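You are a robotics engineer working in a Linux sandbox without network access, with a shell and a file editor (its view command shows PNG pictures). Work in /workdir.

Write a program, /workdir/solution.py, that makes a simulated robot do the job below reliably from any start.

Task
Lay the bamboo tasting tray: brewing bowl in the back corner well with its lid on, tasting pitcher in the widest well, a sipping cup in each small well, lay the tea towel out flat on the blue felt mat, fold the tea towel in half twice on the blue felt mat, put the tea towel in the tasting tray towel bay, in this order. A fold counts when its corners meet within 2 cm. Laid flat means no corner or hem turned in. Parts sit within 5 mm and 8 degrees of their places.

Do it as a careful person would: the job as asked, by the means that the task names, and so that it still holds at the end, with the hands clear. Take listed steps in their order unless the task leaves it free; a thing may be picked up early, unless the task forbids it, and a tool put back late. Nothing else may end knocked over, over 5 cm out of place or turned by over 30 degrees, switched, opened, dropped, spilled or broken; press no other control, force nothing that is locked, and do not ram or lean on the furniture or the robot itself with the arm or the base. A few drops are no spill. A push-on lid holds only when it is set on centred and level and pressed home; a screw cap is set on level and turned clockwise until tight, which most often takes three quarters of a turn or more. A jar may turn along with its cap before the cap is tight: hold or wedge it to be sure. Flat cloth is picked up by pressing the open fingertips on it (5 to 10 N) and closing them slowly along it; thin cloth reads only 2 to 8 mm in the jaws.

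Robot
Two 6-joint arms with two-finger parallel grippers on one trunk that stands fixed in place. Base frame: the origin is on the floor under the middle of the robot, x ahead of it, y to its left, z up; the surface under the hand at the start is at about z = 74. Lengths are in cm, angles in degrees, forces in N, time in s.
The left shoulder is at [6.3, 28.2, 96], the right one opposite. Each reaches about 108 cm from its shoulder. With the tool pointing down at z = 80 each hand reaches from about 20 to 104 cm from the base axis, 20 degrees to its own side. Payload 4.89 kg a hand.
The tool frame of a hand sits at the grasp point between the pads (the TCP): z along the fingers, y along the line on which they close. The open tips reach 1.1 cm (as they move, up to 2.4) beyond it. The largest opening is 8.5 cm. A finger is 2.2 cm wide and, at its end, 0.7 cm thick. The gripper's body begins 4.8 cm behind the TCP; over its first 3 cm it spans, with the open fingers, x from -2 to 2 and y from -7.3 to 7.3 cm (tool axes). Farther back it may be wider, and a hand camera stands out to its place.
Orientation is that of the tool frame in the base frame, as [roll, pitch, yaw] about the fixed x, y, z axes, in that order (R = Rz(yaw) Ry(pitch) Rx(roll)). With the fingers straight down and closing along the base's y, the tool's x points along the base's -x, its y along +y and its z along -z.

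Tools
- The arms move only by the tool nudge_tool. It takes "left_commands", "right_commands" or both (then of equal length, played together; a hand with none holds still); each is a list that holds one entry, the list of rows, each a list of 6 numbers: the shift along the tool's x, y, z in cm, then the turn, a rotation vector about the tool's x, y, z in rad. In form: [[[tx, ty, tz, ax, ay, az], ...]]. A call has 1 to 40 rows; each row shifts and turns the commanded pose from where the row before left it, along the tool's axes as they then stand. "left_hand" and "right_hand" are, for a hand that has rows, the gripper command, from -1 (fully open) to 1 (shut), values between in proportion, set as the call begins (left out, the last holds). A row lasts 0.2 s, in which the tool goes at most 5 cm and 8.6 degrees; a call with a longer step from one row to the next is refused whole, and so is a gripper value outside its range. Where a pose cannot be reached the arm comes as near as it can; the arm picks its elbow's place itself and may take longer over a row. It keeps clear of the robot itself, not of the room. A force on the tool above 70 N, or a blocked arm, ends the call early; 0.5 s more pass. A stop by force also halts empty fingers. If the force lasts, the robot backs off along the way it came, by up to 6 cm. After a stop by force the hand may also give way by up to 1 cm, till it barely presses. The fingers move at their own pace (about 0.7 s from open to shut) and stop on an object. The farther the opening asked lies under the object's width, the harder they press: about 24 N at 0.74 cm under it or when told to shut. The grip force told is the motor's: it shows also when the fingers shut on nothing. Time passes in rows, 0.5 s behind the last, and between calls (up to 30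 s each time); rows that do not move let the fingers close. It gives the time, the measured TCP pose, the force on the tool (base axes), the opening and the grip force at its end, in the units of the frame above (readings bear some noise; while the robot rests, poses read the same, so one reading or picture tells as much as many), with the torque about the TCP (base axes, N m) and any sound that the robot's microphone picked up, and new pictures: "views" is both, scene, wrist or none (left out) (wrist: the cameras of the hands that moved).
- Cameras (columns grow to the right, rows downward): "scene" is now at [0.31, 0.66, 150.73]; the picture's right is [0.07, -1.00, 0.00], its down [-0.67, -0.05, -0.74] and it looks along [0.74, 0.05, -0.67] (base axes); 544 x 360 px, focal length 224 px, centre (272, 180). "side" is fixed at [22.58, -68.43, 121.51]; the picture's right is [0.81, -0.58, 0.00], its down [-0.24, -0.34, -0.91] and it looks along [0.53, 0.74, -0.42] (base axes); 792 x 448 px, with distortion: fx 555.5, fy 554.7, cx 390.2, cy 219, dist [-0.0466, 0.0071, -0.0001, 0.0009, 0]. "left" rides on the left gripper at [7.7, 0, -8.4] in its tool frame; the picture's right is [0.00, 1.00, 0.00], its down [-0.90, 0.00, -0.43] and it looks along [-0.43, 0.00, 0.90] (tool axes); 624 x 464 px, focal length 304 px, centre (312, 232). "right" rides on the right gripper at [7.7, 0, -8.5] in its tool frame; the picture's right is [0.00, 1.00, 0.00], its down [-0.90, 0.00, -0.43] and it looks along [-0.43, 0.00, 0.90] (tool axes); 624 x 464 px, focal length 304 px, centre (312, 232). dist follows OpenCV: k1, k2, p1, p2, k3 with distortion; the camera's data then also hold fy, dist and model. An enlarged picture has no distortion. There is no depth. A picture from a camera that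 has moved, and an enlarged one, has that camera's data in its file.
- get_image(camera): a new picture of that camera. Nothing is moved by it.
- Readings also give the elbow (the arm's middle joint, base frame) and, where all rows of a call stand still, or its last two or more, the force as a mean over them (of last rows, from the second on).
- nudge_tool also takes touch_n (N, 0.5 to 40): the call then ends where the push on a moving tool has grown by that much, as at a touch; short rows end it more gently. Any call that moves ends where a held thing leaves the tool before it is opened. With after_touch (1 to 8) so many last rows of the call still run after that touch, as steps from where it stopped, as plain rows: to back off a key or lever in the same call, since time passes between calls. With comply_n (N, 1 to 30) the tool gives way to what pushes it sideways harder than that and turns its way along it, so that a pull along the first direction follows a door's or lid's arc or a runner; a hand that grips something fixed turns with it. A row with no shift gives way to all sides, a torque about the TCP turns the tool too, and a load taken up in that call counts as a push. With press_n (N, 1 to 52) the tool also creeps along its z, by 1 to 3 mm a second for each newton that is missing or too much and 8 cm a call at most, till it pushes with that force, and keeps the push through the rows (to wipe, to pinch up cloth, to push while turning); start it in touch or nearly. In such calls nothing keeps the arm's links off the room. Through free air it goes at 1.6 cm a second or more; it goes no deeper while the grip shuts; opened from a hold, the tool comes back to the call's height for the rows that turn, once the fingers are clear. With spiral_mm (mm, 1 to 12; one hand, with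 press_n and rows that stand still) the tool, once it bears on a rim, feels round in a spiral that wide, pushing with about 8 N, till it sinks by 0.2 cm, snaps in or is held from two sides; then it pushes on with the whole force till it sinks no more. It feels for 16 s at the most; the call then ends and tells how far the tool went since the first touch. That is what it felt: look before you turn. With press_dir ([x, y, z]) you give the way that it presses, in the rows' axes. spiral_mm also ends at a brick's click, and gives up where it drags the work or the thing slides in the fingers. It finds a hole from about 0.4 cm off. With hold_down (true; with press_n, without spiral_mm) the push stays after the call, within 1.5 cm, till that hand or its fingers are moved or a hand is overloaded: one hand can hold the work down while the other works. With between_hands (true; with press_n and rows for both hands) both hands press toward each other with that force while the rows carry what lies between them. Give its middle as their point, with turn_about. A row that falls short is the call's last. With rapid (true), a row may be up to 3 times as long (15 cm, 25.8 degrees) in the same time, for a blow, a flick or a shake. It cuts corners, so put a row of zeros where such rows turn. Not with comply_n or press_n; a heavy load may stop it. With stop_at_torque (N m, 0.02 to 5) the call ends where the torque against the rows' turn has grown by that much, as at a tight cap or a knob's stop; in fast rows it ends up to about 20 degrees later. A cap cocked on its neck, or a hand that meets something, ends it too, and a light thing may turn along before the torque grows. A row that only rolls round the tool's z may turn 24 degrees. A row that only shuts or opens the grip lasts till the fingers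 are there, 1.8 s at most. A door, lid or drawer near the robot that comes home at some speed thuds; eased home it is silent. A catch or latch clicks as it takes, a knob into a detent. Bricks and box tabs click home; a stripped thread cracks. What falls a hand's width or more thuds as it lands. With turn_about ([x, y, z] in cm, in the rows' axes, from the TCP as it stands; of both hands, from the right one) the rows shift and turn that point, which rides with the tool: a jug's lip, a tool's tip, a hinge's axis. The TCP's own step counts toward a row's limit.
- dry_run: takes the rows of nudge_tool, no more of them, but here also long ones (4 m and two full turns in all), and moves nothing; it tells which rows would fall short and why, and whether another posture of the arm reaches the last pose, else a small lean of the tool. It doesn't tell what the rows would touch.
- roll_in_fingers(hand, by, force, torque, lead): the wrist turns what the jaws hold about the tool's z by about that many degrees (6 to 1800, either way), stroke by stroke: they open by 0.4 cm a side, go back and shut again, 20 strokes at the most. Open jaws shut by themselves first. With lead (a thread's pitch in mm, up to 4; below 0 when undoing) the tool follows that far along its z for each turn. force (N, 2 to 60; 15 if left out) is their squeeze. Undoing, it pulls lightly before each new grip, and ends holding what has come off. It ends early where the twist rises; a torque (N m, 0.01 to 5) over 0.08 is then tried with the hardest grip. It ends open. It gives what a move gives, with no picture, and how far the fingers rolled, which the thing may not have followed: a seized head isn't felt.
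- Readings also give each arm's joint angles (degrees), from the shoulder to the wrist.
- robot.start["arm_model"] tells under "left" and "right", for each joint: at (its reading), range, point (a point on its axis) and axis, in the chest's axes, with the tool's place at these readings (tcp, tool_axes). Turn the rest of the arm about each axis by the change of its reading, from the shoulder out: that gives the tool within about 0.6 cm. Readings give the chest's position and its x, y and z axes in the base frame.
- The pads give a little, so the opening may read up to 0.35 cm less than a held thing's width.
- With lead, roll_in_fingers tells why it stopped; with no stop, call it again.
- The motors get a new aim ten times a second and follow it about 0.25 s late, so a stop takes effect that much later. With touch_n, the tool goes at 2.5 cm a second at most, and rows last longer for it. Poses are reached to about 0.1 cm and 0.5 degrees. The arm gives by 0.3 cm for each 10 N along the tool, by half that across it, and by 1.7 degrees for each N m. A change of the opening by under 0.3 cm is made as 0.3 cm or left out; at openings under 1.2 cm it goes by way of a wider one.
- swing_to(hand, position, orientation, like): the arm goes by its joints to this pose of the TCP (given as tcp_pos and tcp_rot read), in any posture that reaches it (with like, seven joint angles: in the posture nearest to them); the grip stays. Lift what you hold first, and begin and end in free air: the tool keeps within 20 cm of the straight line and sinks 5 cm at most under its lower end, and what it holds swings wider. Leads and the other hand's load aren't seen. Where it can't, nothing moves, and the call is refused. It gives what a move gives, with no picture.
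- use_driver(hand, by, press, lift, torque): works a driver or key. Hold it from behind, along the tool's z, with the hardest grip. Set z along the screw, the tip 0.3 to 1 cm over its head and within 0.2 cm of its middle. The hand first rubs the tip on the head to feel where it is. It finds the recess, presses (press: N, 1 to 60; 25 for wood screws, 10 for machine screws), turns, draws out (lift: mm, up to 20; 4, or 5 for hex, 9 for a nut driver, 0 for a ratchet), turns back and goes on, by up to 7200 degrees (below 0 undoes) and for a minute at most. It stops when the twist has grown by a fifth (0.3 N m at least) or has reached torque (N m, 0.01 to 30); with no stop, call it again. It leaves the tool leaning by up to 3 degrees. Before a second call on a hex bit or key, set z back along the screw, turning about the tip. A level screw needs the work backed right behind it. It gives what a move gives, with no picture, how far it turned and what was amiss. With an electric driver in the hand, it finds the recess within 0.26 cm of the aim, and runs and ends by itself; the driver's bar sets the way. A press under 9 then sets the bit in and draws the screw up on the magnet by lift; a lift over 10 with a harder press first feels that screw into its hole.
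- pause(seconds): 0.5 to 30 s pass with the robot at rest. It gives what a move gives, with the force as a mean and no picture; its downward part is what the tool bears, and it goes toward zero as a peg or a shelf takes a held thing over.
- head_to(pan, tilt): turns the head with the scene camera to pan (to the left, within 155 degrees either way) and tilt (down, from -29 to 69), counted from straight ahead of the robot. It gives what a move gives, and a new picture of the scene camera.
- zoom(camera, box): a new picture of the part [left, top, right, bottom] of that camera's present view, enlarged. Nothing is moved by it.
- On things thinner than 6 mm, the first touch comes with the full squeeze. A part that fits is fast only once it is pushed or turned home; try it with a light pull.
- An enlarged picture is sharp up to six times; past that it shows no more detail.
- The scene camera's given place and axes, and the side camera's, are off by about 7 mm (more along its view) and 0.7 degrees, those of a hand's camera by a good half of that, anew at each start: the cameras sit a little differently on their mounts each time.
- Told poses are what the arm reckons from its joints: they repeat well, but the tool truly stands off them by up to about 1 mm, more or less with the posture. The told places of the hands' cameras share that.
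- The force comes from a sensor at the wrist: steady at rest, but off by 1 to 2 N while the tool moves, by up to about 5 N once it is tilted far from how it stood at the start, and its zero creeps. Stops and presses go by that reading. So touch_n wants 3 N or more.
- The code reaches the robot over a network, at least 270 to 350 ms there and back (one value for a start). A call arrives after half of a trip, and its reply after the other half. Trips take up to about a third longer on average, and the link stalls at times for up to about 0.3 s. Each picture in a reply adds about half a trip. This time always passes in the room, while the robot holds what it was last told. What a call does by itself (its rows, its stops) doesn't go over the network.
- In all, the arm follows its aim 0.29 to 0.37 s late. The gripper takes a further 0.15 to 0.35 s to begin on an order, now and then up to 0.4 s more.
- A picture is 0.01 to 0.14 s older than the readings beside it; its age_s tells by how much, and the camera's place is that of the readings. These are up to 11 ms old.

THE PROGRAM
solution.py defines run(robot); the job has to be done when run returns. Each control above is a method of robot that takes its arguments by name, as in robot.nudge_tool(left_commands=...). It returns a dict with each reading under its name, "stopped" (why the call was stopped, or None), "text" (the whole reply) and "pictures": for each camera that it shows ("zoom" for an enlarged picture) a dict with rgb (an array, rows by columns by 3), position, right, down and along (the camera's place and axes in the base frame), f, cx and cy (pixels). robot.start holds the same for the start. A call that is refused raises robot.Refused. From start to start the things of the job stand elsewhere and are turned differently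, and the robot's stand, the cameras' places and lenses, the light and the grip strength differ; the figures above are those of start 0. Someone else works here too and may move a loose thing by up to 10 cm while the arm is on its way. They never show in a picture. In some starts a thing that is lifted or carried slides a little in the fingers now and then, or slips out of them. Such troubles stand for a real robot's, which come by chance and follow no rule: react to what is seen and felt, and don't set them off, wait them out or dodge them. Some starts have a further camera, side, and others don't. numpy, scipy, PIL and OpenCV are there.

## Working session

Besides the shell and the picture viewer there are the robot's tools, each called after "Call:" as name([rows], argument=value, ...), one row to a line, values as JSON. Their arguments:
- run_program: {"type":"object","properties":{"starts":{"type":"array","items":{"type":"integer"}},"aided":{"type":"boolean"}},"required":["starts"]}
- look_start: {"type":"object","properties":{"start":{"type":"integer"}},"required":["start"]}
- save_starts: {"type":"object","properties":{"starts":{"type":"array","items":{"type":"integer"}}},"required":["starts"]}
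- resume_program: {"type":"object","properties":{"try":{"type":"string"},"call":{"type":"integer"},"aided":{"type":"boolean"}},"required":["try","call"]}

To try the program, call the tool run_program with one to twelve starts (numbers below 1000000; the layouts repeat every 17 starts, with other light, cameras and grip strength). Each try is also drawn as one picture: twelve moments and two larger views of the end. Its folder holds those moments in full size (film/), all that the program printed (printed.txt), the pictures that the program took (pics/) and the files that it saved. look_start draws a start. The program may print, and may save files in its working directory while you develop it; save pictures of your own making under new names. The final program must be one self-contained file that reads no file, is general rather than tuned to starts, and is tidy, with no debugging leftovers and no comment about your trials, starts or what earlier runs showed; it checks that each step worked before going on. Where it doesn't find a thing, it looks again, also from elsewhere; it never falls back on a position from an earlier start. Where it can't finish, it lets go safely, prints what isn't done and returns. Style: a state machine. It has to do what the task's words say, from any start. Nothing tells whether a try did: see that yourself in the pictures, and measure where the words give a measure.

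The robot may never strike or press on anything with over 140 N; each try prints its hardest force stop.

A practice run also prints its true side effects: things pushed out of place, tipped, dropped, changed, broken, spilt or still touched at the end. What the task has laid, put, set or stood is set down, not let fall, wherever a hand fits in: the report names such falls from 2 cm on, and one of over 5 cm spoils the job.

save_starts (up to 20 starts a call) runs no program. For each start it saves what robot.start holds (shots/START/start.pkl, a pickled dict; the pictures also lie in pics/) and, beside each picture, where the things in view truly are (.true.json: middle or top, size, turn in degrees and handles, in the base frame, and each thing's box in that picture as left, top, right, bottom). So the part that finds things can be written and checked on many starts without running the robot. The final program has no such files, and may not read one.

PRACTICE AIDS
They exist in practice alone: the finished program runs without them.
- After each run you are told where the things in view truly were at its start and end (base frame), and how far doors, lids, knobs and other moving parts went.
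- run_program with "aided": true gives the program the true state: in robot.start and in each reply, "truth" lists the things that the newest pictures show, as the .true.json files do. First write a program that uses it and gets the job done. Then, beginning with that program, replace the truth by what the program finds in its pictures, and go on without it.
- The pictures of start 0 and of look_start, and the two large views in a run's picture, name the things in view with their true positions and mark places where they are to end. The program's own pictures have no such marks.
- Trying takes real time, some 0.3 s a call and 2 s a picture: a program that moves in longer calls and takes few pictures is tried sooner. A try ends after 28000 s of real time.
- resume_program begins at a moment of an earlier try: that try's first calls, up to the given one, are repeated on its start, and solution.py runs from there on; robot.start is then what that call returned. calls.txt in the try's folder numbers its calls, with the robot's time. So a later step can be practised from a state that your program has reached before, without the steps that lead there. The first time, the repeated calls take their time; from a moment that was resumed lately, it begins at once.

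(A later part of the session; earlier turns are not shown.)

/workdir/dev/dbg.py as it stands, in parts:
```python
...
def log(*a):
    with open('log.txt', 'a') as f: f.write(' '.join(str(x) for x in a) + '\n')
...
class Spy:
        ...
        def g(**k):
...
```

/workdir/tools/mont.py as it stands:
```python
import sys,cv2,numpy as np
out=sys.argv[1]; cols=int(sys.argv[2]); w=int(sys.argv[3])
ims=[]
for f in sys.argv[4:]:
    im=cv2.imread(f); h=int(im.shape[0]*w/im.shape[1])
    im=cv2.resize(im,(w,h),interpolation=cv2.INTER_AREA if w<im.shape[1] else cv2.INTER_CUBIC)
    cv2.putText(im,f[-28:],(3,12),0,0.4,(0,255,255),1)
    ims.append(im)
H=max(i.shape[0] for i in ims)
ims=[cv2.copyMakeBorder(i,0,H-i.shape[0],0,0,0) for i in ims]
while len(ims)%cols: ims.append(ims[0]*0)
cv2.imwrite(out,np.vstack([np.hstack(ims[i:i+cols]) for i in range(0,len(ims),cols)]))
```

Call:
run_program(starts=[0,1,2,3,4,5,6,7,8,9,10,11], aided=true)

```text
start 0: the program ran to its end; ended at 213 s after 103 calls; force stops 0; side effects: none; picture: runs/023_start0/film.png
truly, at the start (base frame, cm): bamboo tasting tray middle [73.7, 30.3, 75.1], turned -91.0 degrees; brewing bowl middle [91.9, 48.8, 76.4], turned -7.0 degrees; tasting pitcher middle [90.9, 25.2, 76.4], turned -3.0 degrees; sipping cup middle [91.5, 16.2, 75.4], turned 2.0 degrees; sipping cup middle [104.1, 18.1, 75.4], turned -13.0 degrees; brewing bowl lid middle [96.8, 34.3, 75.3], turned 4.0 degrees; tea towel middle [77.4, -31.9, 75.4], its own corners [[80.0, -33.5, 74.1], [85.5, -37.3, 74.1], [72.6, -39.1, 74.1], [66.9, -22.2, 74.7]], 37% lying open; blue felt mat top [81.0, -5.5, 74.4], turned -90.0 degrees; tasting tray towel bay top [73.6, 23.5, 74.6], turned -91.0 degrees; bamboo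 size sign middle [74.0, -56.0, 80.9], turned -85.0 degrees
truly, at the end (base frame, cm): bamboo tasting tray middle [73.7, 30.3, 75.1], turned -91.0 degrees; brewing bowl middle [91.9, 48.8, 76.4], turned -7.0 degrees; tasting pitcher middle [90.9, 25.2, 76.4], turned -3.0 degrees; sipping cup middle [91.5, 16.2, 75.4], turned 2.0 degrees; sipping cup middle [104.1, 18.1, 75.4], turned -13.0 degrees; brewing bowl lid middle [96.8, 34.3, 75.3], turned 4.0 degrees; tea towel middle [72.5, 24.4, 75.5], its own corners [[80.8, 21.5, 74.7], [80.2, 18.9, 75.1], [79.2, 17.2, 74.7], [78.2, 17.4, 74.8]], 26% lying open; blue felt mat top [81.0, -5.5, 74.4], turned -90.0 degrees; tasting tray towel bay top [73.6, 23.5, 74.6], turned -91.0 degrees

start 1: the program ran to its end; ended at 208 s after 99 calls; force stops 0; side effects: none; picture: runs/023_start1/film.png
truly, at the start (base frame, cm): bamboo tasting tray middle [72.2, 36.6, 75.1], turned -86.0 degrees; brewing bowl middle [93.8, 48.5, 76.4], turned 17.0 degrees; tasting pitcher middle [94.2, 27.5, 76.4], turned -7.0 degrees; sipping cup middle [89.0, 16.7, 75.4], turned 9.0 degrees; sipping cup middle [104.8, 15.4, 75.4], turned -21.0 degrees; brewing bowl lid middle [96.0, 35.7, 75.3], turned 3.0 degrees; tea towel middle [77.4, -31.9, 75.4], its own corners [[80.0, -33.5, 74.1], [85.5, -37.3, 74.1], [72.6, -39.1, 74.1], [66.9, -22.2, 74.7]], 37% lying open; blue felt mat top [81.0, -5.5, 74.4], turned -90.0 degrees; tasting tray towel bay top [72.7, 29.8, 74.6], turned -86.0 degrees; bamboo size sign middle [74.0, -56.0, 80.9], turned -85.0 degrees; folded green t-shirt middle [74.3, -55.7, 77.1], turned -89.0 degrees; folded green t-shirt middle [75.4, -56.4, 75.0], turned -91.0 degrees
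truly, at the end (base frame, cm): bamboo tasting tray middle [72.2, 36.6, 75.1], turned -86.0 degrees; brewing bowl middle [93.8, 48.5, 76.4], turned 17.0 degrees; tasting pitcher middle [94.2, 27.5, 76.4], turned -7.0 degrees; sipping cup middle [89.0, 16.7, 75.4], turned 9.0 degrees; sipping cup middle [104.8, 15.4, 75.4], turned -21.0 degrees; brewing bowl lid middle [96.0, 35.7, 75.3], turned 3.0 degrees; tea towel middle [71.5, 31.1, 75.8], its own corners [[77.4, 27.5, 74.7], [80.6, 26.7, 74.7], [78.7, 25.1, 75.1], [75.4, 23.5, 75.7]], 26% lying open; blue felt mat top [81.0, -5.5, 74.4], turned -90.0 degrees; tasting tray towel bay top [72.7, 29.8, 74.6], turned -86.0 degrees

start 2: the program ran to its end; ended at 199 s after 97 calls; force stops 0; side effects: none; picture: runs/023_start2/film.png
truly, at the start (base frame, cm): bamboo tasting tray middle [74.0, 32.7, 75.1], turned -86.0 degrees; brewing bowl middle [93.2, 45.3, 76.4], turned 11.0 degrees; tasting pitcher middle [94.6, 27.7, 76.4], turned -10.0 degrees; sipping cup middle [90.8, 19.5, 75.4], turned -14.0 degrees; sipping cup middle [101.0, 17.4, 75.4], turned 21.0 degrees; brewing bowl lid middle [96.8, 35.9, 75.3], turned 2.0 degrees; tea towel middle [77.4, -31.9, 75.4], its own corners [[80.0, -33.5, 74.1], [85.5, -37.3, 74.1], [72.6, -39.1, 74.1], [66.9, -22.2, 74.7]], 37% lying open; blue felt mat top [81.0, -5.5, 74.4], turned -90.0 degrees; tasting tray towel bay top [74.4, 25.9, 74.6], turned -86.0 degrees
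truly, at the end (base frame, cm): bamboo tasting tray middle [74.0, 32.7, 75.1], turned -86.0 degrees; brewing bowl middle [93.2, 45.3, 76.4], turned 11.0 degrees; tasting pitcher middle [94.6, 27.7, 76.4], turned -10.0 degrees; sipping cup middle [90.8, 19.5, 75.4], turned -14.0 degrees; sipping cup middle [101.0, 17.4, 75.4], turned 21.0 degrees; brewing bowl lid middle [96.8, 35.9, 75.3], turned 2.0 degrees; tea towel middle [74.6, 27.9, 75.6], its own corners [[78.5, 27.2, 74.7], [82.2, 23.9, 74.7], [80.8, 20.1, 75.2], [80.9, 20.9, 75.4]], 29% lying open; blue felt mat top [81.0, -5.5, 74.4], turned -90.0 degrees; tasting tray towel bay top [74.4, 25.9, 74.6], turned -86.0 degrees

start 3: the program ran to its end; ended at 205 s after 99 calls; force stops 0; side effects: none; picture: runs/023_start3/film.png
truly, at the start (base frame, cm): bamboo tasting tray middle [72.8, 36.4, 75.1], turned -96.0 degrees; brewing bowl middle [94.2, 49.5, 76.4], turned -22.0 degrees; tasting pitcher middle [92.6, 27.2, 76.4], turned -4.0 degrees; sipping cup middle [91.0, 15.9, 75.4], turned 3.0 degrees; sipping cup middle [103.6, 7.7, 75.4], turned -34.0 degrees; brewing bowl lid middle [95.3, 38.0, 75.3], turned -14.0 degrees; tea towel middle [77.4, -31.9, 75.4], its own corners [[80.0, -33.5, 74.1], [85.5, -37.3, 74.1], [72.6, -39.1, 74.1], [66.9, -22.2, 74.7]], 37% lying open; blue felt mat top [81.0, -5.5, 74.4], turned -90.0 degrees; tasting tray towel bay top [72.1, 29.6, 74.6], turned -96.0 degrees; bamboo size sign middle [74.0, -56.0, 80.9], turned -85.0 degrees; folded green t-shirt middle [74.3, -55.7, 77.1], turned -89.0 degrees; folded green t-shirt middle [75.4, -56.4, 75.0], turned -91.0 degrees
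truly, at the end (base frame, cm): bamboo tasting tray middle [72.8, 36.4, 75.1], turned -96.0 degrees; brewing bowl middle [94.2, 49.5, 76.4], turned -22.0 degrees; tasting pitcher middle [92.6, 27.2, 76.4], turned -4.0 degrees; sipping cup middle [91.0, 15.9, 75.4], turned 3.0 degrees; sipping cup middle [103.6, 7.7, 75.4], turned -34.0 degrees; brewing bowl lid middle [95.3, 38.0, 75.3], turned -14.0 degrees; tea towel middle [70.3, 30.8, 75.3], its own corners [[76.5, 21.9, 74.7], [76.8, 22.5, 74.8], [77.8, 27.1, 74.7], [74.5, 25.7, 74.7]], 28% lying open; blue felt mat top [81.0, -5.5, 74.4], turned -90.0 degrees; tasting tray towel bay top [72.1, 29.6, 74.6], turned -96.0 degrees

start 4: the program ran to its end; ended at 217 s after 105 calls; force stops 0; side effects: none; picture: runs/023_start4/film.png
truly, at the start (base frame, cm): bamboo tasting tray middle [71.6, 35.5, 75.1], turned -88.0 degrees; brewing bowl middle [101.4, 36.8, 76.4], turned -3.0 degrees; tasting pitcher middle [87.8, 26.3, 76.4], turned 12.0 degrees; sipping cup middle [91.0, 16.3, 75.4], turned 5.0 degrees; sipping cup middle [96.4, 24.9, 75.4], turned -22.0 degrees; brewing bowl lid middle [91.4, 40.0, 75.3], turned 3.0 degrees; tea towel middle [77.4, -31.9, 75.4], its own corners [[80.0, -33.5, 74.1], [85.5, -37.3, 74.1], [72.6, -39.1, 74.1], [66.9, -22.2, 74.7]], 37% lying open; blue felt mat top [81.0, -5.5, 74.4], turned -90.0 degrees; tasting tray towel bay top [71.8, 28.7, 74.6], turned -88.0 degrees; bamboo size sign middle [74.0, -56.0, 80.9], turned -85.0 degrees; folded green t-shirt middle [74.3, -55.7, 77.1], turned -89.0 degrees; folded green t-shirt middle [75.4, -56.4, 75.0], turned -91.0 degrees
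truly, at the end (base frame, cm): bamboo tasting tray middle [71.6, 35.5, 75.1], turned -88.0 degrees; brewing bowl middle [101.4, 36.8, 76.4], turned -3.0 degrees; tasting pitcher middle [87.8, 26.3, 76.4], turned 12.0 degrees; sipping cup middle [91.0, 16.3, 75.4], turned 5.0 degrees; sipping cup middle [96.4, 24.9, 75.4], turned -22.0 degrees; brewing bowl lid middle [91.4, 40.0, 75.3], turned 3.0 degrees; tea towel middle [71.8, 30.6, 75.9], its own corners [[81.1, 25.6, 74.7], [78.6, 31.6, 74.7], [76.7, 22.9, 75.9], [75.4, 23.7, 74.8]], 31% lying open; blue felt mat top [81.0, -5.5, 74.4], turned -90.0 degrees; tasting tray towel bay top [71.8, 28.7, 74.6], turned -88.0 degrees

start 5: the program ran to its end; ended at 206 s after 99 calls; force stops 0; side effects: none; picture: runs/023_start5/film.png
truly, at the start (base frame, cm): bamboo tasting tray middle [73.3, 36.4, 75.1], turned -94.0 degrees; brewing bowl middle [97.3, 47.7, 76.4], turned 16.0 degrees; tasting pitcher middle [94.0, 28.0, 76.4], turned 0.0 degrees; sipping cup middle [91.6, 17.1, 75.4], turned 4.0 degrees; sipping cup middle [100.4, 19.0, 75.4], turned 5.0 degrees; brewing bowl lid middle [97.5, 35.9, 75.3], turned 3.0 degrees; tea towel middle [77.4, -31.9, 75.4], its own corners [[80.0, -33.5, 74.1], [85.5, -37.3, 74.1], [72.6, -39.1, 74.1], [66.9, -22.2, 74.7]], 37% lying open; blue felt mat top [81.0, -5.5, 74.4], turned -90.0 degrees; tasting tray towel bay top [72.8, 29.6, 74.6], turned -94.0 degrees
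truly, at the end (base frame, cm): bamboo tasting tray middle [73.3, 36.4, 75.1], turned -94.0 degrees; brewing bowl middle [97.3, 47.7, 76.4], turned 16.0 degrees; tasting pitcher middle [94.0, 28.0, 76.4], turned 0.0 degrees; sipping cup middle [91.6, 17.1, 75.4], turned 4.0 degrees; sipping cup middle [100.4, 19.0, 75.4], turned 5.0 degrees; brewing bowl lid middle [97.5, 35.9, 75.3], turned 3.0 degrees; tea towel middle [73.5, 31.1, 75.9], its own corners [[79.8, 24.4, 74.7], [79.7, 26.3, 74.9], [77.9, 23.8, 74.8], [77.6, 23.9, 74.7]], 27% lying open; blue felt mat top [81.0, -5.5, 74.4], turned -90.0 degrees; tasting tray towel bay top [72.8, 29.6, 74.6], turned -94.0 degrees

start 6: the program ran to its end; ended at 196 s after 95 calls; force stops 0; side effects: none; picture: runs/023_start6/film.png
truly, at the start (base frame, cm): bamboo tasting tray middle [72.8, 34.3, 75.1], turned -91.0 degrees; brewing bowl middle [97.0, 44.5, 76.4], turned -24.0 degrees; tasting pitcher middle [93.6, 26.7, 76.4], turned 4.0 degrees; sipping cup middle [89.1, 18.6, 75.4], turned -23.0 degrees; sipping cup middle [103.5, 18.4, 75.4], turned -5.0 degrees; brewing bowl lid middle [95.8, 35.2, 75.3], turned 4.0 degrees; tea towel middle [77.4, -31.9, 75.4], its own corners [[80.0, -33.5, 74.1], [85.5, -37.3, 74.1], [72.6, -39.1, 74.1], [66.9, -22.2, 74.7]], 37% lying open; blue felt mat top [81.0, -5.5, 74.4], turned -90.0 degrees; tasting tray towel bay top [72.6, 27.5, 74.6], turned -91.0 degrees; bamboo size sign middle [74.0, -56.0, 80.9], turned -85.0 degrees; folded green t-shirt middle [74.3, -55.7, 77.1], turned -89.0 degrees
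truly, at the end (base frame, cm): bamboo tasting tray middle [72.8, 34.3, 75.1], turned -91.0 degrees; brewing bowl middle [97.0, 44.5, 76.4], turned -24.0 degrees; tasting pitcher middle [93.6, 26.7, 76.4], turned 4.0 degrees; sipping cup middle [89.1, 18.6, 75.4], turned -23.0 degrees; sipping cup middle [103.5, 18.4, 75.4], turned -5.0 degrees; brewing bowl lid middle [95.8, 35.2, 75.3], turned 4.0 degrees; tea towel middle [71.0, 28.0, 75.1], its own corners [[78.2, 20.7, 74.8], [78.5, 21.6, 74.9], [79.4, 24.0, 75.3], [75.4, 20.7, 74.7]], 27% lying open; blue felt mat top [81.0, -5.5, 74.4], turned -90.0 degrees; tasting tray towel bay top [72.6, 27.5, 74.6], turned -91.0 degrees

start 7: the program ran to its end; ended at 195 s after 98 calls; force stops 0; side effects: none; picture: runs/023_start7/film.png
truly, at the start (base frame, cm): bamboo tasting tray middle [74.0, 35.4, 75.1], turned -88.0 degrees; brewing bowl middle [92.3, 44.0, 76.4], turned 4.0 degrees; tasting pitcher middle [91.5, 27.5, 76.4], turned -6.0 degrees; sipping cup middle [90.3, 15.4, 75.4], turned -2.0 degrees; sipping cup middle [104.9, 16.1, 75.4], turned 22.0 degrees; brewing bowl lid middle [94.0, 35.7, 75.3], turned -6.0 degrees; tea towel middle [77.4, -31.9, 75.4], its own corners [[80.0, -33.5, 74.1], [85.5, -37.3, 74.1], [72.6, -39.1, 74.1], [66.9, -22.2, 74.7]], 37% lying open; blue felt mat top [81.0, -5.5, 74.4], turned -90.0 degrees; tasting tray towel bay top [74.2, 28.6, 74.6], turned -88.0 degrees
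truly, at the end (base frame, cm): bamboo tasting tray middle [74.0, 35.4, 75.1], turned -88.0 degrees; brewing bowl middle [92.3, 44.0, 76.4], turned 4.0 degrees; tasting pitcher middle [91.5, 27.5, 76.4], turned -6.0 degrees; sipping cup middle [90.3, 15.4, 75.4], turned -2.0 degrees; sipping cup middle [104.9, 16.1, 75.4], turned 22.0 degrees; brewing bowl lid middle [94.0, 35.7, 75.3], turned -6.0 degrees; tea towel middle [73.5, 28.8, 75.5], its own corners [[80.8, 21.8, 74.7], [81.0, 22.4, 74.9], [81.4, 24.1, 75.1], [75.4, 21.6, 74.9]], 26% lying open; blue felt mat top [81.0, -5.5, 74.4], turned -90.0 degrees; tasting tray towel bay top [74.2, 28.6, 74.6], turned -88.0 degrees

start 8: the program ran to its end; ended at 197 s after 99 calls; force stops 0; side effects: none; picture: runs/023_start8/film.png
truly, at the start (base frame, cm): bamboo tasting tray middle [74.0, 32.0, 75.1], turned -90.0 degrees; brewing bowl middle [96.0, 47.1, 76.4], turned -3.0 degrees; tasting pitcher middle [91.9, 27.1, 76.4], turned -2.0 degrees; sipping cup middle [91.3, 14.8, 75.4], turned -3.0 degrees; sipping cup middle [100.4, 12.9, 75.4], turned 26.0 degrees; brewing bowl lid middle [92.5, 35.7, 75.3], turned 27.0 degrees; tea towel middle [77.4, -31.9, 75.4], its own corners [[80.0, -33.5, 74.1], [85.5, -37.3, 74.1], [72.6, -39.1, 74.1], [66.9, -22.2, 74.7]], 37% lying open; blue felt mat top [81.0, -5.5, 74.4], turned -90.0 degrees; tasting tray towel bay top [74.0, 25.2, 74.6], turned -90.0 degrees; bamboo size sign middle [74.0, -56.0, 80.9], turned -85.0 degrees; folded green t-shirt middle [74.3, -55.7, 77.1], turned -89.0 degrees; folded green t-shirt middle [75.4, -56.4, 75.0], turned -91.0 degrees
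truly, at the end (base frame, cm): bamboo tasting tray middle [74.0, 32.0, 75.1], turned -90.0 degrees; brewing bowl middle [96.0, 47.1, 76.4], turned -3.0 degrees; tasting pitcher middle [91.9, 27.1, 76.4], turned -2.0 degrees; sipping cup middle [91.3, 14.8, 75.4], turned -3.0 degrees; sipping cup middle [100.4, 12.9, 75.4], turned 26.0 degrees; brewing bowl lid middle [92.5, 35.7, 75.3], turned 27.0 degrees; tea towel middle [72.3, 25.8, 75.3], its own corners [[80.7, 20.4, 74.7], [79.4, 20.9, 75.0], [78.5, 19.0, 75.0], [79.1, 19.3, 74.9]], 25% lying open; blue felt mat top [81.0, -5.5, 74.4], turned -90.0 degrees; tasting tray towel bay top [74.0, 25.2, 74.6], turned -90.0 degrees

start 9: the program ran to its end; ended at 227 s after 110 calls; force stops 0; side effects: none; picture: runs/023_start9/film.png
truly, at the start (base frame, cm): bamboo tasting tray middle [74.6, 33.8, 75.1], turned -89.0 degrees; brewing bowl middle [97.5, 47.7, 76.4], turned -1.0 degrees; tasting pitcher middle [94.3, 27.3, 76.4], turned -4.0 degrees; sipping cup middle [91.3, 14.4, 75.4], turned -11.0 degrees; sipping cup middle [101.4, 19.7, 75.4], turned -2.0 degrees; brewing bowl lid middle [91.2, 39.7, 75.3], turned 1.0 degrees; tea towel middle [77.4, -31.9, 75.4], its own corners [[80.0, -33.5, 74.1], [85.5, -37.3, 74.1], [72.6, -39.1, 74.1], [66.9, -22.2, 74.7]], 37% lying open; blue felt mat top [81.0, -5.5, 74.4], turned -90.0 degrees; tasting tray towel bay top [74.7, 27.0, 74.6], turned -89.0 degrees
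truly, at the end (base frame, cm): bamboo tasting tray middle [74.6, 33.8, 75.1], turned -89.0 degrees; brewing bowl middle [97.5, 47.7, 76.4], turned -1.0 degrees; tasting pitcher middle [94.3, 27.3, 76.4], turned -4.0 degrees; sipping cup middle [91.3, 14.4, 75.4], turned -11.0 degrees; sipping cup middle [101.4, 19.7, 75.4], turned -2.0 degrees; brewing bowl lid middle [91.2, 39.7, 75.3], turned 1.0 degrees; tea towel middle [73.7, 27.5, 75.5], its own corners [[79.0, 19.4, 75.1], [80.8, 24.3, 74.8], [82.5, 24.4, 75.4], [78.4, 20.0, 75.1]], 28% lying open; blue felt mat top [81.0, -5.5, 74.4], turned -90.0 degrees; tasting tray towel bay top [74.7, 27.0, 74.6], turned -89.0 degrees

start 10: the program ran to its end; ended at 201 s after 97 calls; force stops 0; side effects: none; picture: runs/023_start10/film.png
truly, at the start (base frame, cm): bamboo tasting tray middle [72.3, 32.0, 75.1], turned -94.0 degrees; brewing bowl middle [94.5, 45.7, 76.4], turned 5.0 degrees; tasting pitcher middle [90.5, 24.4, 76.4], turned -9.0 degrees; sipping cup middle [89.6, 16.9, 75.4], turned -2.0 degrees; sipping cup middle [99.0, 15.8, 75.4], turned 11.0 degrees; brewing bowl lid middle [96.7, 35.4, 75.3], turned -15.0 degrees; tea towel middle [77.4, -31.9, 75.4], its own corners [[80.0, -33.5, 74.1], [85.5, -37.3, 74.1], [72.6, -39.1, 74.1], [66.9, -22.2, 74.7]], 37% lying open; blue felt mat top [81.0, -5.5, 74.4], turned -90.0 degrees; tasting tray towel bay top [71.8, 25.2, 74.6], turned -94.0 degrees
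truly, at the end (base frame, cm): bamboo tasting tray middle [72.3, 32.0, 75.1], turned -94.0 degrees; brewing bowl middle [94.5, 45.7, 76.4], turned 5.0 degrees; tasting pitcher middle [90.5, 24.4, 76.4], turned -9.0 degrees; sipping cup middle [89.6, 16.9, 75.4], turned -2.0 degrees; sipping cup middle [99.0, 15.8, 75.4], turned 11.0 degrees; brewing bowl lid middle [96.7, 35.4, 75.3], turned -15.0 degrees; tea towel middle [70.8, 25.1, 75.1], its own corners [[78.9, 18.0, 74.7], [76.2, 18.2, 75.3], [76.1, 17.8, 75.6], [73.9, 17.8, 74.7]], 27% lying open; blue felt mat top [81.0, -5.5, 74.4], turned -90.0 degrees; tasting tray towel bay top [71.8, 25.2, 74.6], turned -94.0 degrees

start 11: the program ran to its end; ended at 213 s after 103 calls; force stops 0; side effects: none; picture: runs/023_start11/film.png
truly, at the start (base frame, cm): bamboo tasting tray middle [73.4, 36.6, 75.1], turned -89.0 degrees; brewing bowl middle [98.4, 43.9, 76.4], turned 2.0 degrees; tasting pitcher middle [94.1, 27.2, 76.4], turned -5.0 degrees; sipping cup middle [90.1, 15.4, 75.4], turned -16.0 degrees; sipping cup middle [102.1, 9.8, 75.4], turned -13.0 degrees; brewing bowl lid middle [90.5, 35.5, 75.3], turned 1.0 degrees; tea towel middle [77.4, -31.9, 75.4], its own corners [[80.0, -33.5, 74.1], [85.5, -37.3, 74.1], [72.6, -39.1, 74.1], [66.9, -22.2, 74.7]], 37% lying open; blue felt mat top [81.0, -5.5, 74.4], turned -90.0 degrees; tasting tray towel bay top [73.6, 29.8, 74.6], turned -89.0 degrees; bamboo size sign middle [74.0, -56.0, 80.9], turned -85.0 degrees; folded green t-shirt middle [74.3, -55.7, 77.1], turned -89.0 degrees; folded green t-shirt middle [75.4, -56.4, 75.0], turned -91.0 degrees
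truly, at the end (base frame, cm): bamboo tasting tray middle [73.4, 36.6, 75.1], turned -89.0 degrees; brewing bowl middle [98.4, 43.9, 76.4], turned 2.0 degrees; tasting pitcher middle [94.1, 27.2, 76.4], turned -5.0 degrees; sipping cup middle [90.1, 15.4, 75.4], turned -16.0 degrees; sipping cup middle [102.1, 9.8, 75.4], turned -13.0 degrees; brewing bowl lid middle [90.5, 35.5, 75.3], turned 1.0 degrees; tea towel middle [79.5, -3.3, 75.6], its own corners [[84.7, -10.0, 75.0], [80.3, -2.4, 74.5], [85.7, -6.3, 74.5], [84.5, -11.6, 76.7]], 28% lying open; blue felt mat top [81.0, -5.5, 74.4], turned -90.0 degrees; tasting tray towel bay top [73.6, 29.8, 74.6], turned -89.0 degrees; bamboo size sign middle [74.0, -56.0, 80.9], turned -85.0 degrees
```

```bash
cd /workdir; cat > tools/g.sh <<'E'
#!/bin/bash
# g.sh RUN pattern [width]
cd /workdir; for d in $(ls -d runs/$1_start* | sort -t t -k3 -n); do echo "== $d"; grep -E "$2" $d/log.txt | sed -E 's/array//g; s/np.float64//g; s/  +/ /g' | cut -c1-${3:-230}; done
E
chmod +x tools/g.sh; tools/g.sh 023 "VARIANT|GAPS|GRAB f1|GRAB bay|CRASH|TROUBLE" 170
```

```text
== runs/023_start0
VARIANT delta 0.7 lean 12 op 3.6 th 15
GAPS0 {'03': (0.7, 0.7), '12': (0.9, 0.9)}
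GRAB f1 [(0.32, 23.2), (0.23, 23.3)] [([83.18, -0.85, 74.87]), ([ 79.56, -11.86, 75.05])]
GAPS1 {'01': (3.1, 3.1), '02': (4.6, 4.6), '03': (4.1, 4.1), '12': (1.9, 2.0), '13': (1.9, 1.9), '23': (0.8, 0.8)}
GRAB bay [(0.35, 23.0), (0.29, 24.2)] [([73.53, 0.07, 75.15]), ([ 73.62, -11.11, 75.31])]
GAPS2 {'01': (2.7, 2.7), '02': (4.6, 4.6), '03': (4.9, 4.9), '12': (2.0, 2.0), '13': (2.5, 2.5), '23': (1.0, 1.0)} [[7.3, -1.8], [6.7, -4.4], [5.7, -6.2], [4.7, -6.0]]
== runs/023_start1
VARIANT delta 1.2 lean 12 op 3.6 th 30
GAPS0 {'03': (0.9, 0.9), '12': (0.7, 0.7)}
GRAB f1 [(0.24, 20.9), (0.24, 20.9)] [([83.37, -0.94, 74.95]), ([ 79.59, -11.88, 74.99])]
GAPS1 {'01': (2.6, 2.6), '02': (3.8, 3.8), '03': (3.2, 3.2), '12': (1.6, 1.6), '13': (1.0, 1.1), '23': (0.6, 0.6)}
GRAB bay [(0.36, 20.4), (0.19, 20.2)] [([73.98, 0.21, 75.82]), ([ 73.7 , -11.15, 75.82])]
GAPS2 {'01': (3.3, 3.3), '02': (2.7, 2.8), '03': (4.5, 4.6), '12': (2.5, 2.5), '13': (6.1, 6.2), '23': (3.7, 3.7)} [[4.6, -2.6], [7.7, -3.6], [5.7, -5.1], [2.3, -6.4]]
== runs/023_start2
VARIANT delta 0.7 lean 26 op 3.6 th 45
GAPS0 {'03': (0.5, 0.5), '12': (0.8, 0.8)}
GRAB f1 [(0.2, 14.7), (0.2, 35.0)] [([83.2 , -1. , 74.75]), ([ 79.62, -11.93, 75.17])]
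GAPS1 {'01': (6.6, 6.6), '02': (7.9, 7.9), '03': (6.9, 6.9), '12': (5.9, 5.9), '13': (6.2, 6.2), '23': (1.4, 1.4)}
GRAB bay [(0.23, 36.0), (0.2, 35.9)] [([74.34, 0.18, 76.44]), ([ 74.09, -10.96, 76.7 ])]
GAPS2 {'01': (5.0, 5.0), '02': (7.5, 7.5), '03': (6.7, 6.8), '12': (4.0, 4.1), '13': (3.3, 3.3), '23': (0.8, 0.8)} [[4.1, 1.0], [7.6, -2.5], [5.9, -6.2], [6.1, -5.4]]
== runs/023_start3
VARIANT delta 1.2 lean 26 op 3.6 th 15
GAPS0 {'03': (2.2, 2.3), '12': (2.6, 2.6)}
GRAB f1 [(0.21, 30.6), (0.21, 30.9)] [([83.13, -0.79, 74.81]), ([ 79.08, -12.51, 75.22])]
GAPS1 {'01': (0.8, 0.8), '02': (5.0, 5.1), '03': (3.7, 3.7), '12': (4.6, 4.6), '13': (3.6, 3.6), '23': (2.2, 2.2)}
GRAB bay [(0.36, 31.1), (0.24, 31.0)] [([74.01, 0.51, 75.24]), ([ 73.99, -11.38, 75.42])]
GAPS2 {'01': (0.7, 0.7), '02': (5.4, 5.4), '03': (4.3, 4.3), '12': (4.7, 4.7), '13': (3.9, 3.9), '23': (3.6, 3.6)} [[5.2, -7.2], [5.4, -6.6], [5.9, -1.9], [2.8, -3.6]]
== runs/023_start4
VARIANT delta 0.7 lean 12 op 4.4 th 30
GAPS0 {'03': (0.4, 0.4), '12': (0.9, 0.9)}
GRAB f1 [(0.25, 23.8), (0.25, 23.8)] [([83.34, -0.67, 74.92]), ([ 79.91, -11.92, 74.99])]
GAPS1 {'01': (5.8, 5.8), '02': (3.9, 3.9), '03': (5.1, 5.2), '12': (8.2, 8.2), '23': (1.3, 1.5)}
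GRAB bay [(0.99, 23.0), (0.25, 23.4)] [([73. , 0.25, 75.75]), ([ 72.86, -11.01, 76. ])]
GAPS2 {'01': (6.5, 6.5), '02': (5.2, 5.3), '03': (6.0, 6.0), '12': (8.9, 9.0), '13': (8.5, 8.5), '23': (1.5, 1.9)} [[9.1, -3.4], [6.9, 2.7], [4.7, -5.9], [3.4, -5.1]]
== runs/023_start5
VARIANT delta 1.2 lean 12 op 4.4 th 45
GAPS0 {'03': (0.6, 0.6), '12': (0.4, 0.5)}
GRAB f1 [(0.24, 30.8), (0.24, 31.5)] [([83.47, -0.67, 74.83]), ([ 79.73, -11.98, 75.04])]
GAPS1 {'01': (3.7, 4.6), '02': (3.8, 3.8), '03': (4.4, 4.4), '12': (2.6, 3.6), '13': (4.0, 4.8), '23': (1.3, 1.4)}
GRAB bay [(0.19, 30.7), (0.19, 31.1)] [([73.1 , 0.31, 76.46]), ([ 72.98, -11.19, 76.41])]
GAPS2 {'01': (1.9, 1.9), '02': (2.0, 2.0), '03': (2.3, 2.3), '12': (3.1, 3.1), '13': (3.2, 3.2), '23': (0.3, 0.3)} [[7.3, -4.7], [7.1, -2.8], [5.5, -5.4], [5.2, -5.3]]
== runs/023_start6
VARIANT delta 0.7 lean 26 op 4.4 th 15
GAPS0 {'03': (1.9, 2.0), '12': (3.0, 3.0)}
GRAB f1 [(0.2, 43.0), (0.36, 12.0)] [([83.31, -1.15, 75.15]), ([ 78.77, -11.89, 75.21])]
GAPS1 {'01': (0.3, 0.3), '02': (3.5, 3.5), '03': (3.1, 3.1), '12': (3.2, 3.2), '13': (3.2, 3.2), '23': (5.1, 5.1)}
GRAB bay [(0.36, 42.9), (0.32, 42.6)] [([74.33, 0.34, 75.5 ]), ([ 74.21, -11.07, 75.45])]
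GAPS2 {'01': (0.9, 1.0), '02': (3.5, 3.5), '03': (2.8, 2.8), '12': (2.6, 2.6), '13': (3.2, 3.2), '23': (5.2, 5.2)} [[5.6, -6.7], [5.9, -5.7], [6.8, -3.3], [2.8, -6.7]]
== runs/023_start7
VARIANT delta 1.2 lean 26 op 4.4 th 30
GAPS0 {'03': (2.0, 2.0), '12': (3.2, 3.2)}
GRAB f1 [(0.2, 23.6), (0.29, 23.8)] [([82.89, -1.44, 74.88]), ([ 78.48, -11.9 , 75.26])]
GAPS1 {'01': (0.9, 1.0), '02': (3.7, 3.7), '03': (3.4, 3.4), '12': (2.8, 2.8), '13': (3.5, 3.5), '23': (5.3, 5.3)}
GRAB bay [(0.2, 23.8), (0.29, 23.7)] [([73.16, 0.08, 75.75]), ([ 73.26, -11.03, 76.08])]
GAPS2 {'01': (0.6, 0.7), '02': (2.4, 2.4), '03': (5.4, 5.4), '12': (1.7, 1.8), '13': (5.7, 5.7), '23': (6.5, 6.5)} [[6.3, -7.0], [6.5, -6.4], [7.0, -4.7], [0.9, -7.0]]
== runs/023_start8
VARIANT delta 0.7 lean 12 op 5.2 th 45
GAPS0 {'03': (0.4, 0.5), '12': (1.0, 1.0)}
GRAB f1 [(0.29, 24.3), (0.32, 26.4)] [([83.17, -0.9 , 74.94]), ([ 79.67, -11.98, 75.01])]
GAPS1 {'01': (1.9, 1.9), '02': (3.0, 3.0), '03': (4.3, 4.4), '12': (1.6, 1.6), '13': (2.8, 2.8), '23': (1.4, 1.4)}
GRAB bay [(0.32, 25.5), (0.25, 25.2)] [([73.81, 0.09, 76.5 ]), ([ 73.79, -11.18, 76.5 ])]
GAPS2 {'01': (1.4, 1.4), '02': (2.6, 2.6), '03': (1.9, 2.0), '12': (2.1, 2.1), '13': (1.6, 1.6), '23': (0.7, 0.7)} [[6.7, -4.8], [5.4, -4.2], [4.5, -6.1], [5.1, -5.8]]
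== runs/023_start9
VARIANT delta 1.2 lean 12 op 5.2 th 15
GAPS0 {'01': (0.4, 0.4), '23': (1.0, 1.0)}
GRAB f1 [(0.28, 30.6), (0.23, 30.8)] [([83.41, -0.95, 74.98]), ([ 80.42, -10.74, 74.94])]
GAPS1 {'01': (4.1, 4.2), '02': (4.6, 4.6), '03': (1.1, 1.2), '12': (3.3, 3.3), '13': (3.3, 3.3), '23': (3.5, 3.5)}
GRAB bay [(0.53, 7.1), (0.97, 30.4)] [([73.52, -0.48, 75.34]), ([ 73.48, -10.37, 75.32])]
GAPS2 {'01': (5.2, 5.2), '02': (6.1, 6.1), '03': (0.8, 0.8), '12': (1.7, 1.8), '13': (4.9, 4.9), '23': (6.0, 6.0)} [[4.1, -7.6], [6.0, -2.8], [7.7, -2.7], [3.6, -7.0]]
== runs/023_start10
VARIANT delta 0.7 lean 26 op 5.2 th 30
GAPS0 {'03': (1.3, 1.7), '12': (0.6, 0.6)}
GRAB f1 [(0.21, 43.1), (0.32, 42.7)] [([82.94, -0.85, 74.83]), ([ 79.48, -11.78, 75.29])]
GAPS1 {'01': (2.7, 2.7), '02': (2.7, 2.8), '03': (5.1, 5.1), '12': (0.2, 0.3), '13': (2.6, 2.6), '23': (2.5, 2.5)}
GRAB bay [(0.25, 42.6), (0.25, 43.0)] [([73.02, -0.02, 75.81]), ([ 73. , -11.08, 76.15])]
GAPS2 {'01': (2.7, 2.8), '02': (2.8, 2.9), '03': (5.0, 5.0), '12': (0.4, 0.5), '13': (2.3, 2.4), '23': (2.2, 2.4)} [[7.6, -6.7], [4.9, -6.6], [4.8, -7.1], [2.6, -7.2]]
== runs/023_start11
VARIANT delta 1.2 lean 26 op 5.2 th 45
GAPS0 {'01': (0.2, 0.3), '23': (0.9, 2.0)}
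GRAB f1 [(0.23, 19.9), (0.23, 20.1)] [([83.11, -1. , 74.9 ]), ([ 79.94, -10.84, 75.27])]
GAPS1 {'01': (8.7, 8.7), '02': (3.9, 3.9), '03': (1.4, 2.4), '12': (6.7, 6.7), '23': (5.3, 5.8)}
GRAB bay [(0.23, 19.8), (0.0, 15.9)] [([73.05, -0.42, 76.4 ]), ([ 73.06, -10.5 , 76.67])]
```

```bash
cd /workdir; python3 tools/mont.py out/m.png 6 300 $(for i in 0 1 2 3 4 5 6 7 8 9 10 11; do ls runs/023_start$i/j_*f1grab_r.png runs/023_start$i/s_*f1hang.png runs/023_start$i/v_*fold1.png; done)
```

```text
(no output)
```

View /workdir/out/m.png

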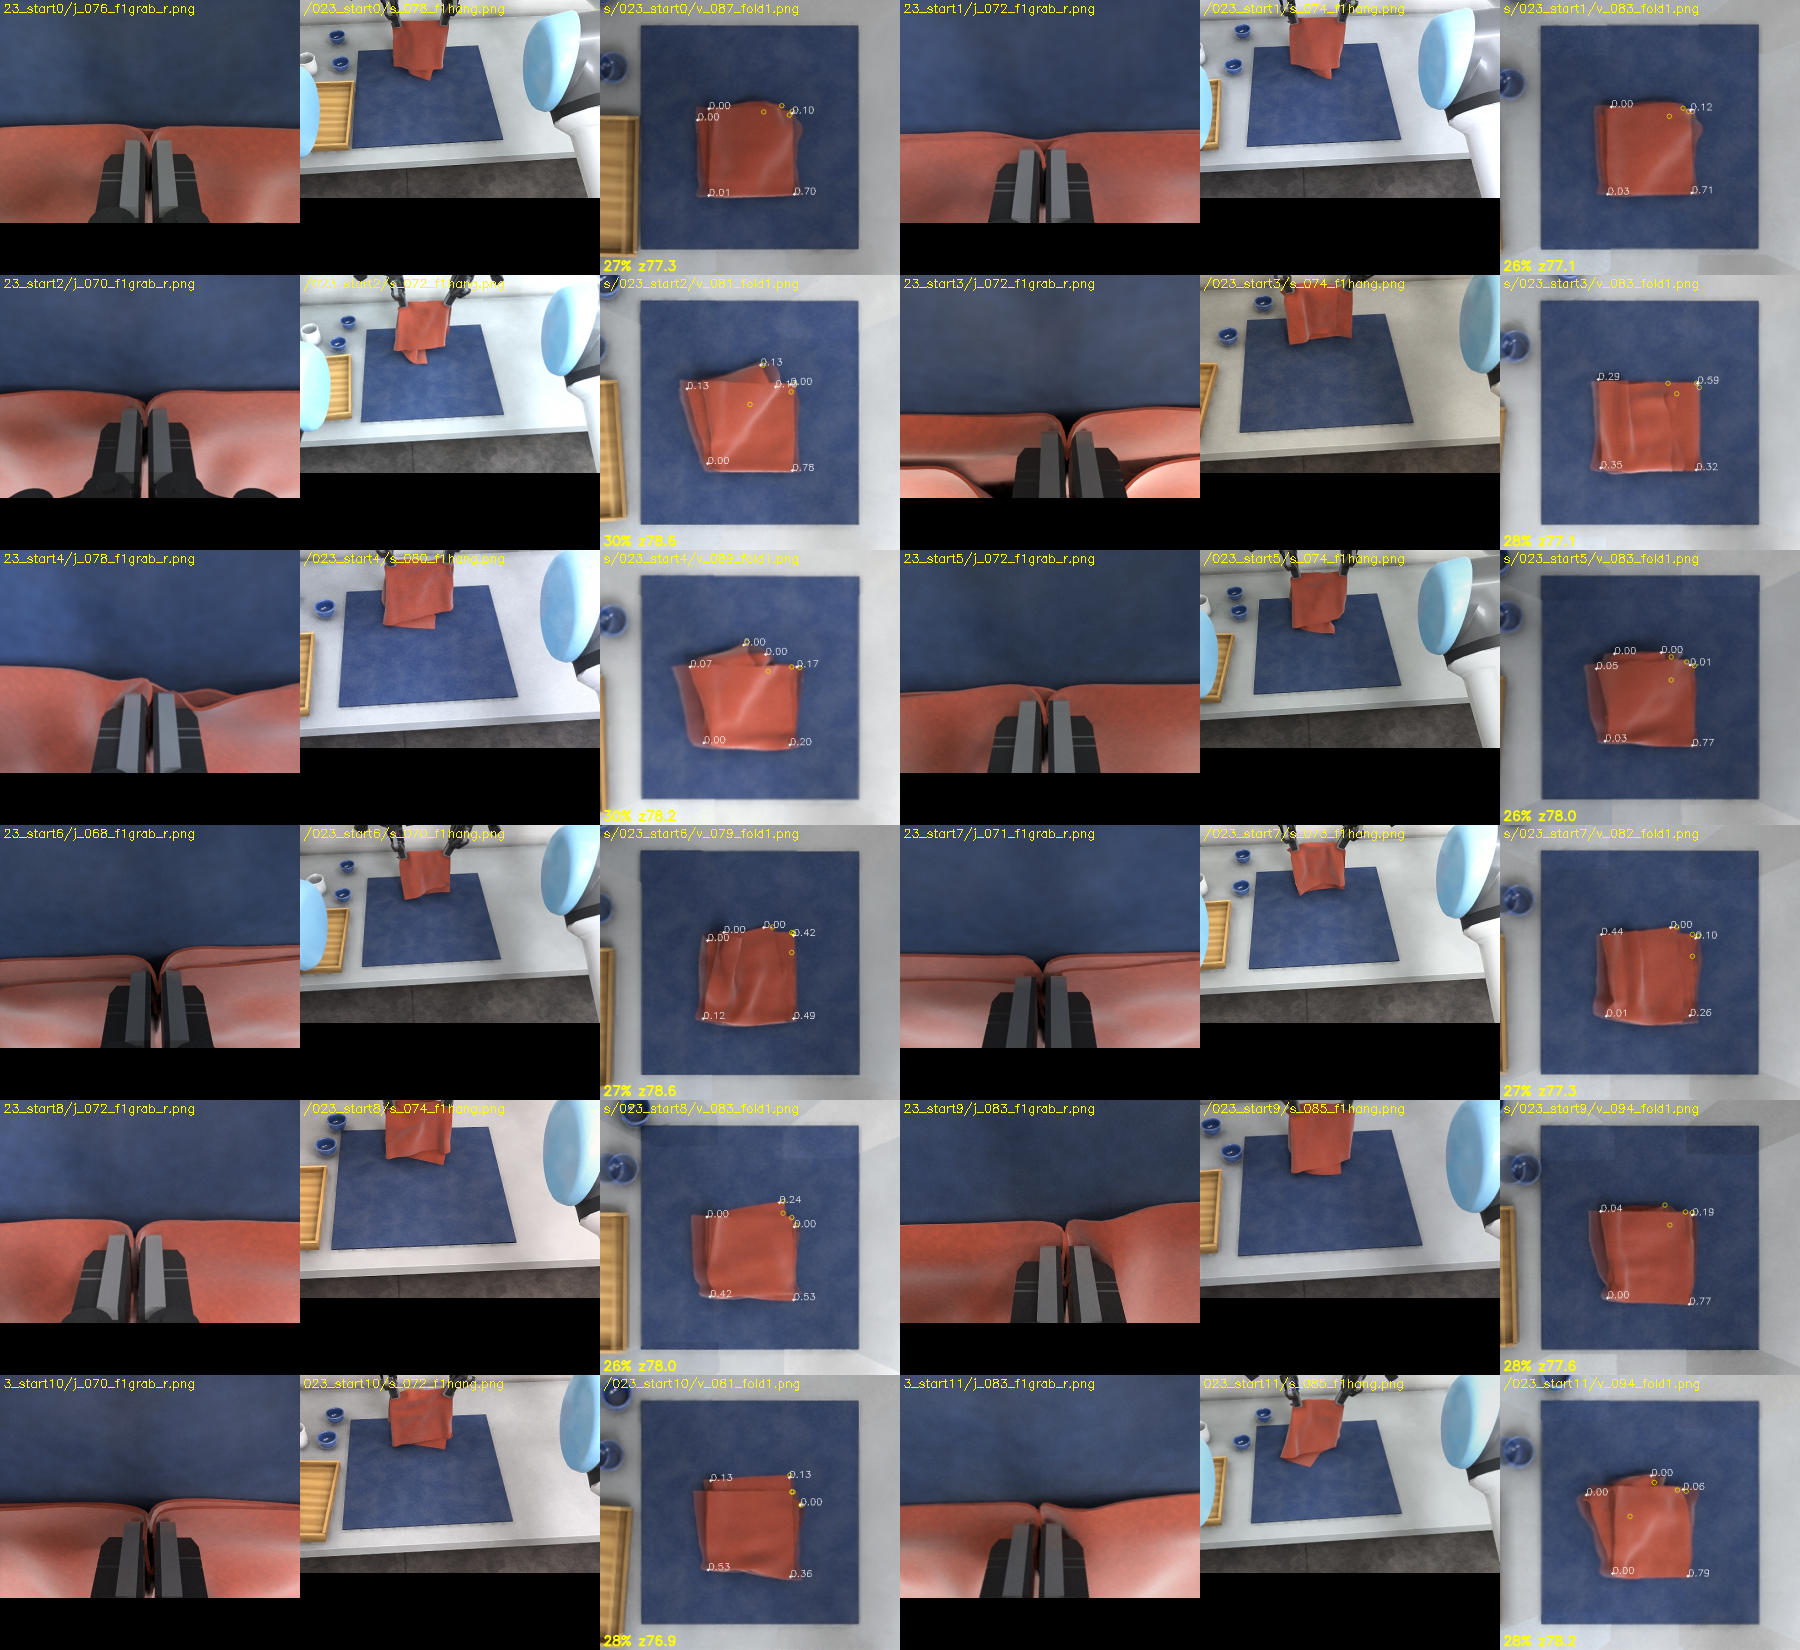

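```bash
cd /workdir
cat out/t3.py; cat dev/data.py | head -60; python3 tools/mont.py out/m.png 2 800 shots/0/pics/000_side.png shots/0/pics/000_scene.png; ls shots/0/pics
```

```text
import sys; sys.path.insert(0,'/workdir/dev')
from data import *
L=lib(); np.set_printoptions(precision=1,suppress=True)
class R: pass
r=R(); r.start=start(0); b=L.Body(r); mat=L.Rect(np.array([81,-5.5]),0.,np.array([36.,35.])); b.walls=mat.centre+(L.TABLE_BACK,L.TABLE_LEFT)+L.WALL_GAP; c=L.Cloth(b,mat)
def chk(name,l,rr,turns,drop,goal,line,way,floor=74.4):
    for lean in (0,20,35):
        L.FOLD_LEAN=lean
        S=c.drape_stations({'left':np.array([*l,74.4]),'right':np.array([*rr,74.4])},turns,drop,np.array(goal),line,way,floor)
        print(name,lean,'room %.1f'%min(b.room(p) for p in b.steps(L.as_paths(S),start=S[0])),np.array([b.room(s) for s in S]),[round(np.degrees(np.arccos(-p[1][2,2]))) for p in S[-1].values()])
chk('f1 I +x',(79.5,6.5),(81,-18),{'left':180,'right':0},12.8,(80.5,-5.5),90,1)
chk('f1 I -x',(79.5,6.5),(81,-18),{'left':180,'right':0},12.8,(70,-5.5),90,-1)
chk('f1 II +y',(79.5,6.5),(81,-18),{'left':180,'right':180},12.8,(79,0),180,1)
chk('f1 II -y',(79.5,6.5),(81,-18),{'left':180,'right':180},12.8,(79,-13),180,-1)
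chk('f1 II 135',(79.5,6.5),(81,-18),{'left':180,'right':180},12.8,(84,-1),135,1)
for w,x in ((1,82),(-1,72)):
  for sp in (11.5,8.5): chk(f'f2 abreast {w} {sp}',(79,-1.6),(79,-1.6-sp),{'left':180,'right':0},11.5,(x,-6),90,w)
chk('f2 foreaft',(67.5,-5),(79,-5),{'left':180,'right':0},11.5,(73,-10),180,-1)
chk('stow',(80,0),(80,-11.5),{'left':180,'right':0},11.5,(67,29),90,-1,74.6)
chk('stow',(80,0),(80,-11.5),{'left':180,'right':0},11.5,(79,29),90,1,74.6)
print()
chk('f1',(79.5,6.5),(81,-18),{'left':180,'right':180},12.8,(81,-.5),162,1)
for sp in (11.5,8.5,7): chk(f'f2 {sp}',(80.5,-1.6),(80.5-sp*.31,-1.6-sp*.95),{'left':180,'right':0},11.5,(73,-5.5),90,-1)
for h in (6,9):
    A=np.array([80.5,-1.6]); u=L.direction(72+180); s=np.sqrt(12.8**2-h*h)*.76
    print(b.room({'left':L.by_tips(L.lifted(A,74.4+h),L.tool_down(252,12)),'right':L.by_tips(L.lifted(A+s*u,75.3),L.tool_down(72,22),7.)}))
import pickle, json, glob, sys, cv2, numpy as np
sys.path.insert(0,'/workdir')
def lib():
    ns={}
    src=''.join(open(f).read() for f in sorted(glob.glob('/workdir/src/p*.py')))
    open('/workdir/out/lib_.py','w').write(src)
    sys.path.insert(0,'/workdir/out')
    import importlib, lib_
    return importlib.reload(lib_)
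def views(s, run='010'):
    d=pickle.load(open(f'/workdir/runs/{run}_start{s}/views.pkl','rb'))
    for k in d: d[k]['rgb']=cv2.imdecode(d[k]['rgb'],1)
    return d
def truth(s):
    T=[]
    seen=set()
    for f in sorted(glob.glob(f'/workdir/shots/{s}/pics/*.true.json')):
        for t in json.load(open(f))['things']:
            k=(t['name'],tuple(t.get('centre',t.get('top'))))
            if k not in seen: seen.add(k); T.append(t)
    return T
def start(s): return pickle.load(open(f'/workdir/shots/{s}/start.pkl','rb'))
def save(f,rgb): cv2.imwrite('/workdir/out/'+f, rgb[...,::-1] if rgb.ndim==3 else rgb)
def grid(ims,cols):
    H=max(i.shape[0] for i in ims); W=max(i.shape[1] for i in ims)
    ims=[cv2.copyMakeBorder(i if i.ndim==3 else np.dstack([i]*3),0,H-i.shape[0],0,W-i.shape[1],0) for i in ims]
    while len(ims)%cols: ims.append(ims[0]*0)
    return np.vstack([np.hstack(ims[i:i+cols]) for i in range(0,len(ims),cols)])
S=[0,1,3,10,11,12]
def mk(L,s,d,k,err=np.zeros(6)):
    hand='right' if k[0]=='r' else 'left'
    g=L.white_balance(start(s)['pictures'][hand]['rgb'])
    return L.View.of(d[k],g).shifted(err).without_fingers(*d[k]['tool'])
def errs(): return pickle.load(open('/workdir/out/E.pkl','rb'))
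def u8(a): return np.clip(a*255,0,255).astype(np.uint8)

def runpic(run, n):
    f=glob.glob(f'/workdir/runs/{run}/pics/{n:03d}_*.json')
    f=[x for x in f if 'true' not in x][0] if isinstance(n,int) else None
    return loadpic(f)
def loadpic(f):
    d=json.load(open(f)); d['rgb']=cv2.imread(f[:-5]+'.png')[...,::-1]; d['name']=f.split('_')[-1][:-5]
    return d
def tool_of(p):
    T=np.array([[0,1,0],[-.9025,0,-.4307],[-.4307,0,.9025]]).T
    C=np.column_stack([p['right'],p['down'],p['along']])
    from scipy.spatial.transform import Rotation
    R=Rotation.from_matrix(C@T.T).as_matrix()
    return np.array(p['position'])-R@[7.7,0,-8.45],R
def runview(L, run, n, err=np.zeros(6), opening=8.5):
    p=runpic(run,n); g=L.white_balance(loadpic(f"/workdir/runs/{run}/pics/000_{p['name']}.json")['rgb'])
    v=L.View.of(p,g).shifted(err)
    return v.without_fingers(*tool_of(p),opening) if p['name'] in('left','right') else v
def picnums(run,name): return sorted(int(f.split('/')[-1][:3]) for f in glob.glob(f'/workdir/runs/{run}/pics/*_{name}.png'))
000_left.json
000_left.png
000_left.true.json
000_right.json
000_right.png
000_right.true.json
000_scene.json
000_scene.png
000_scene.true.json
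000_side.json
000_side.png
000_side.true.json
```

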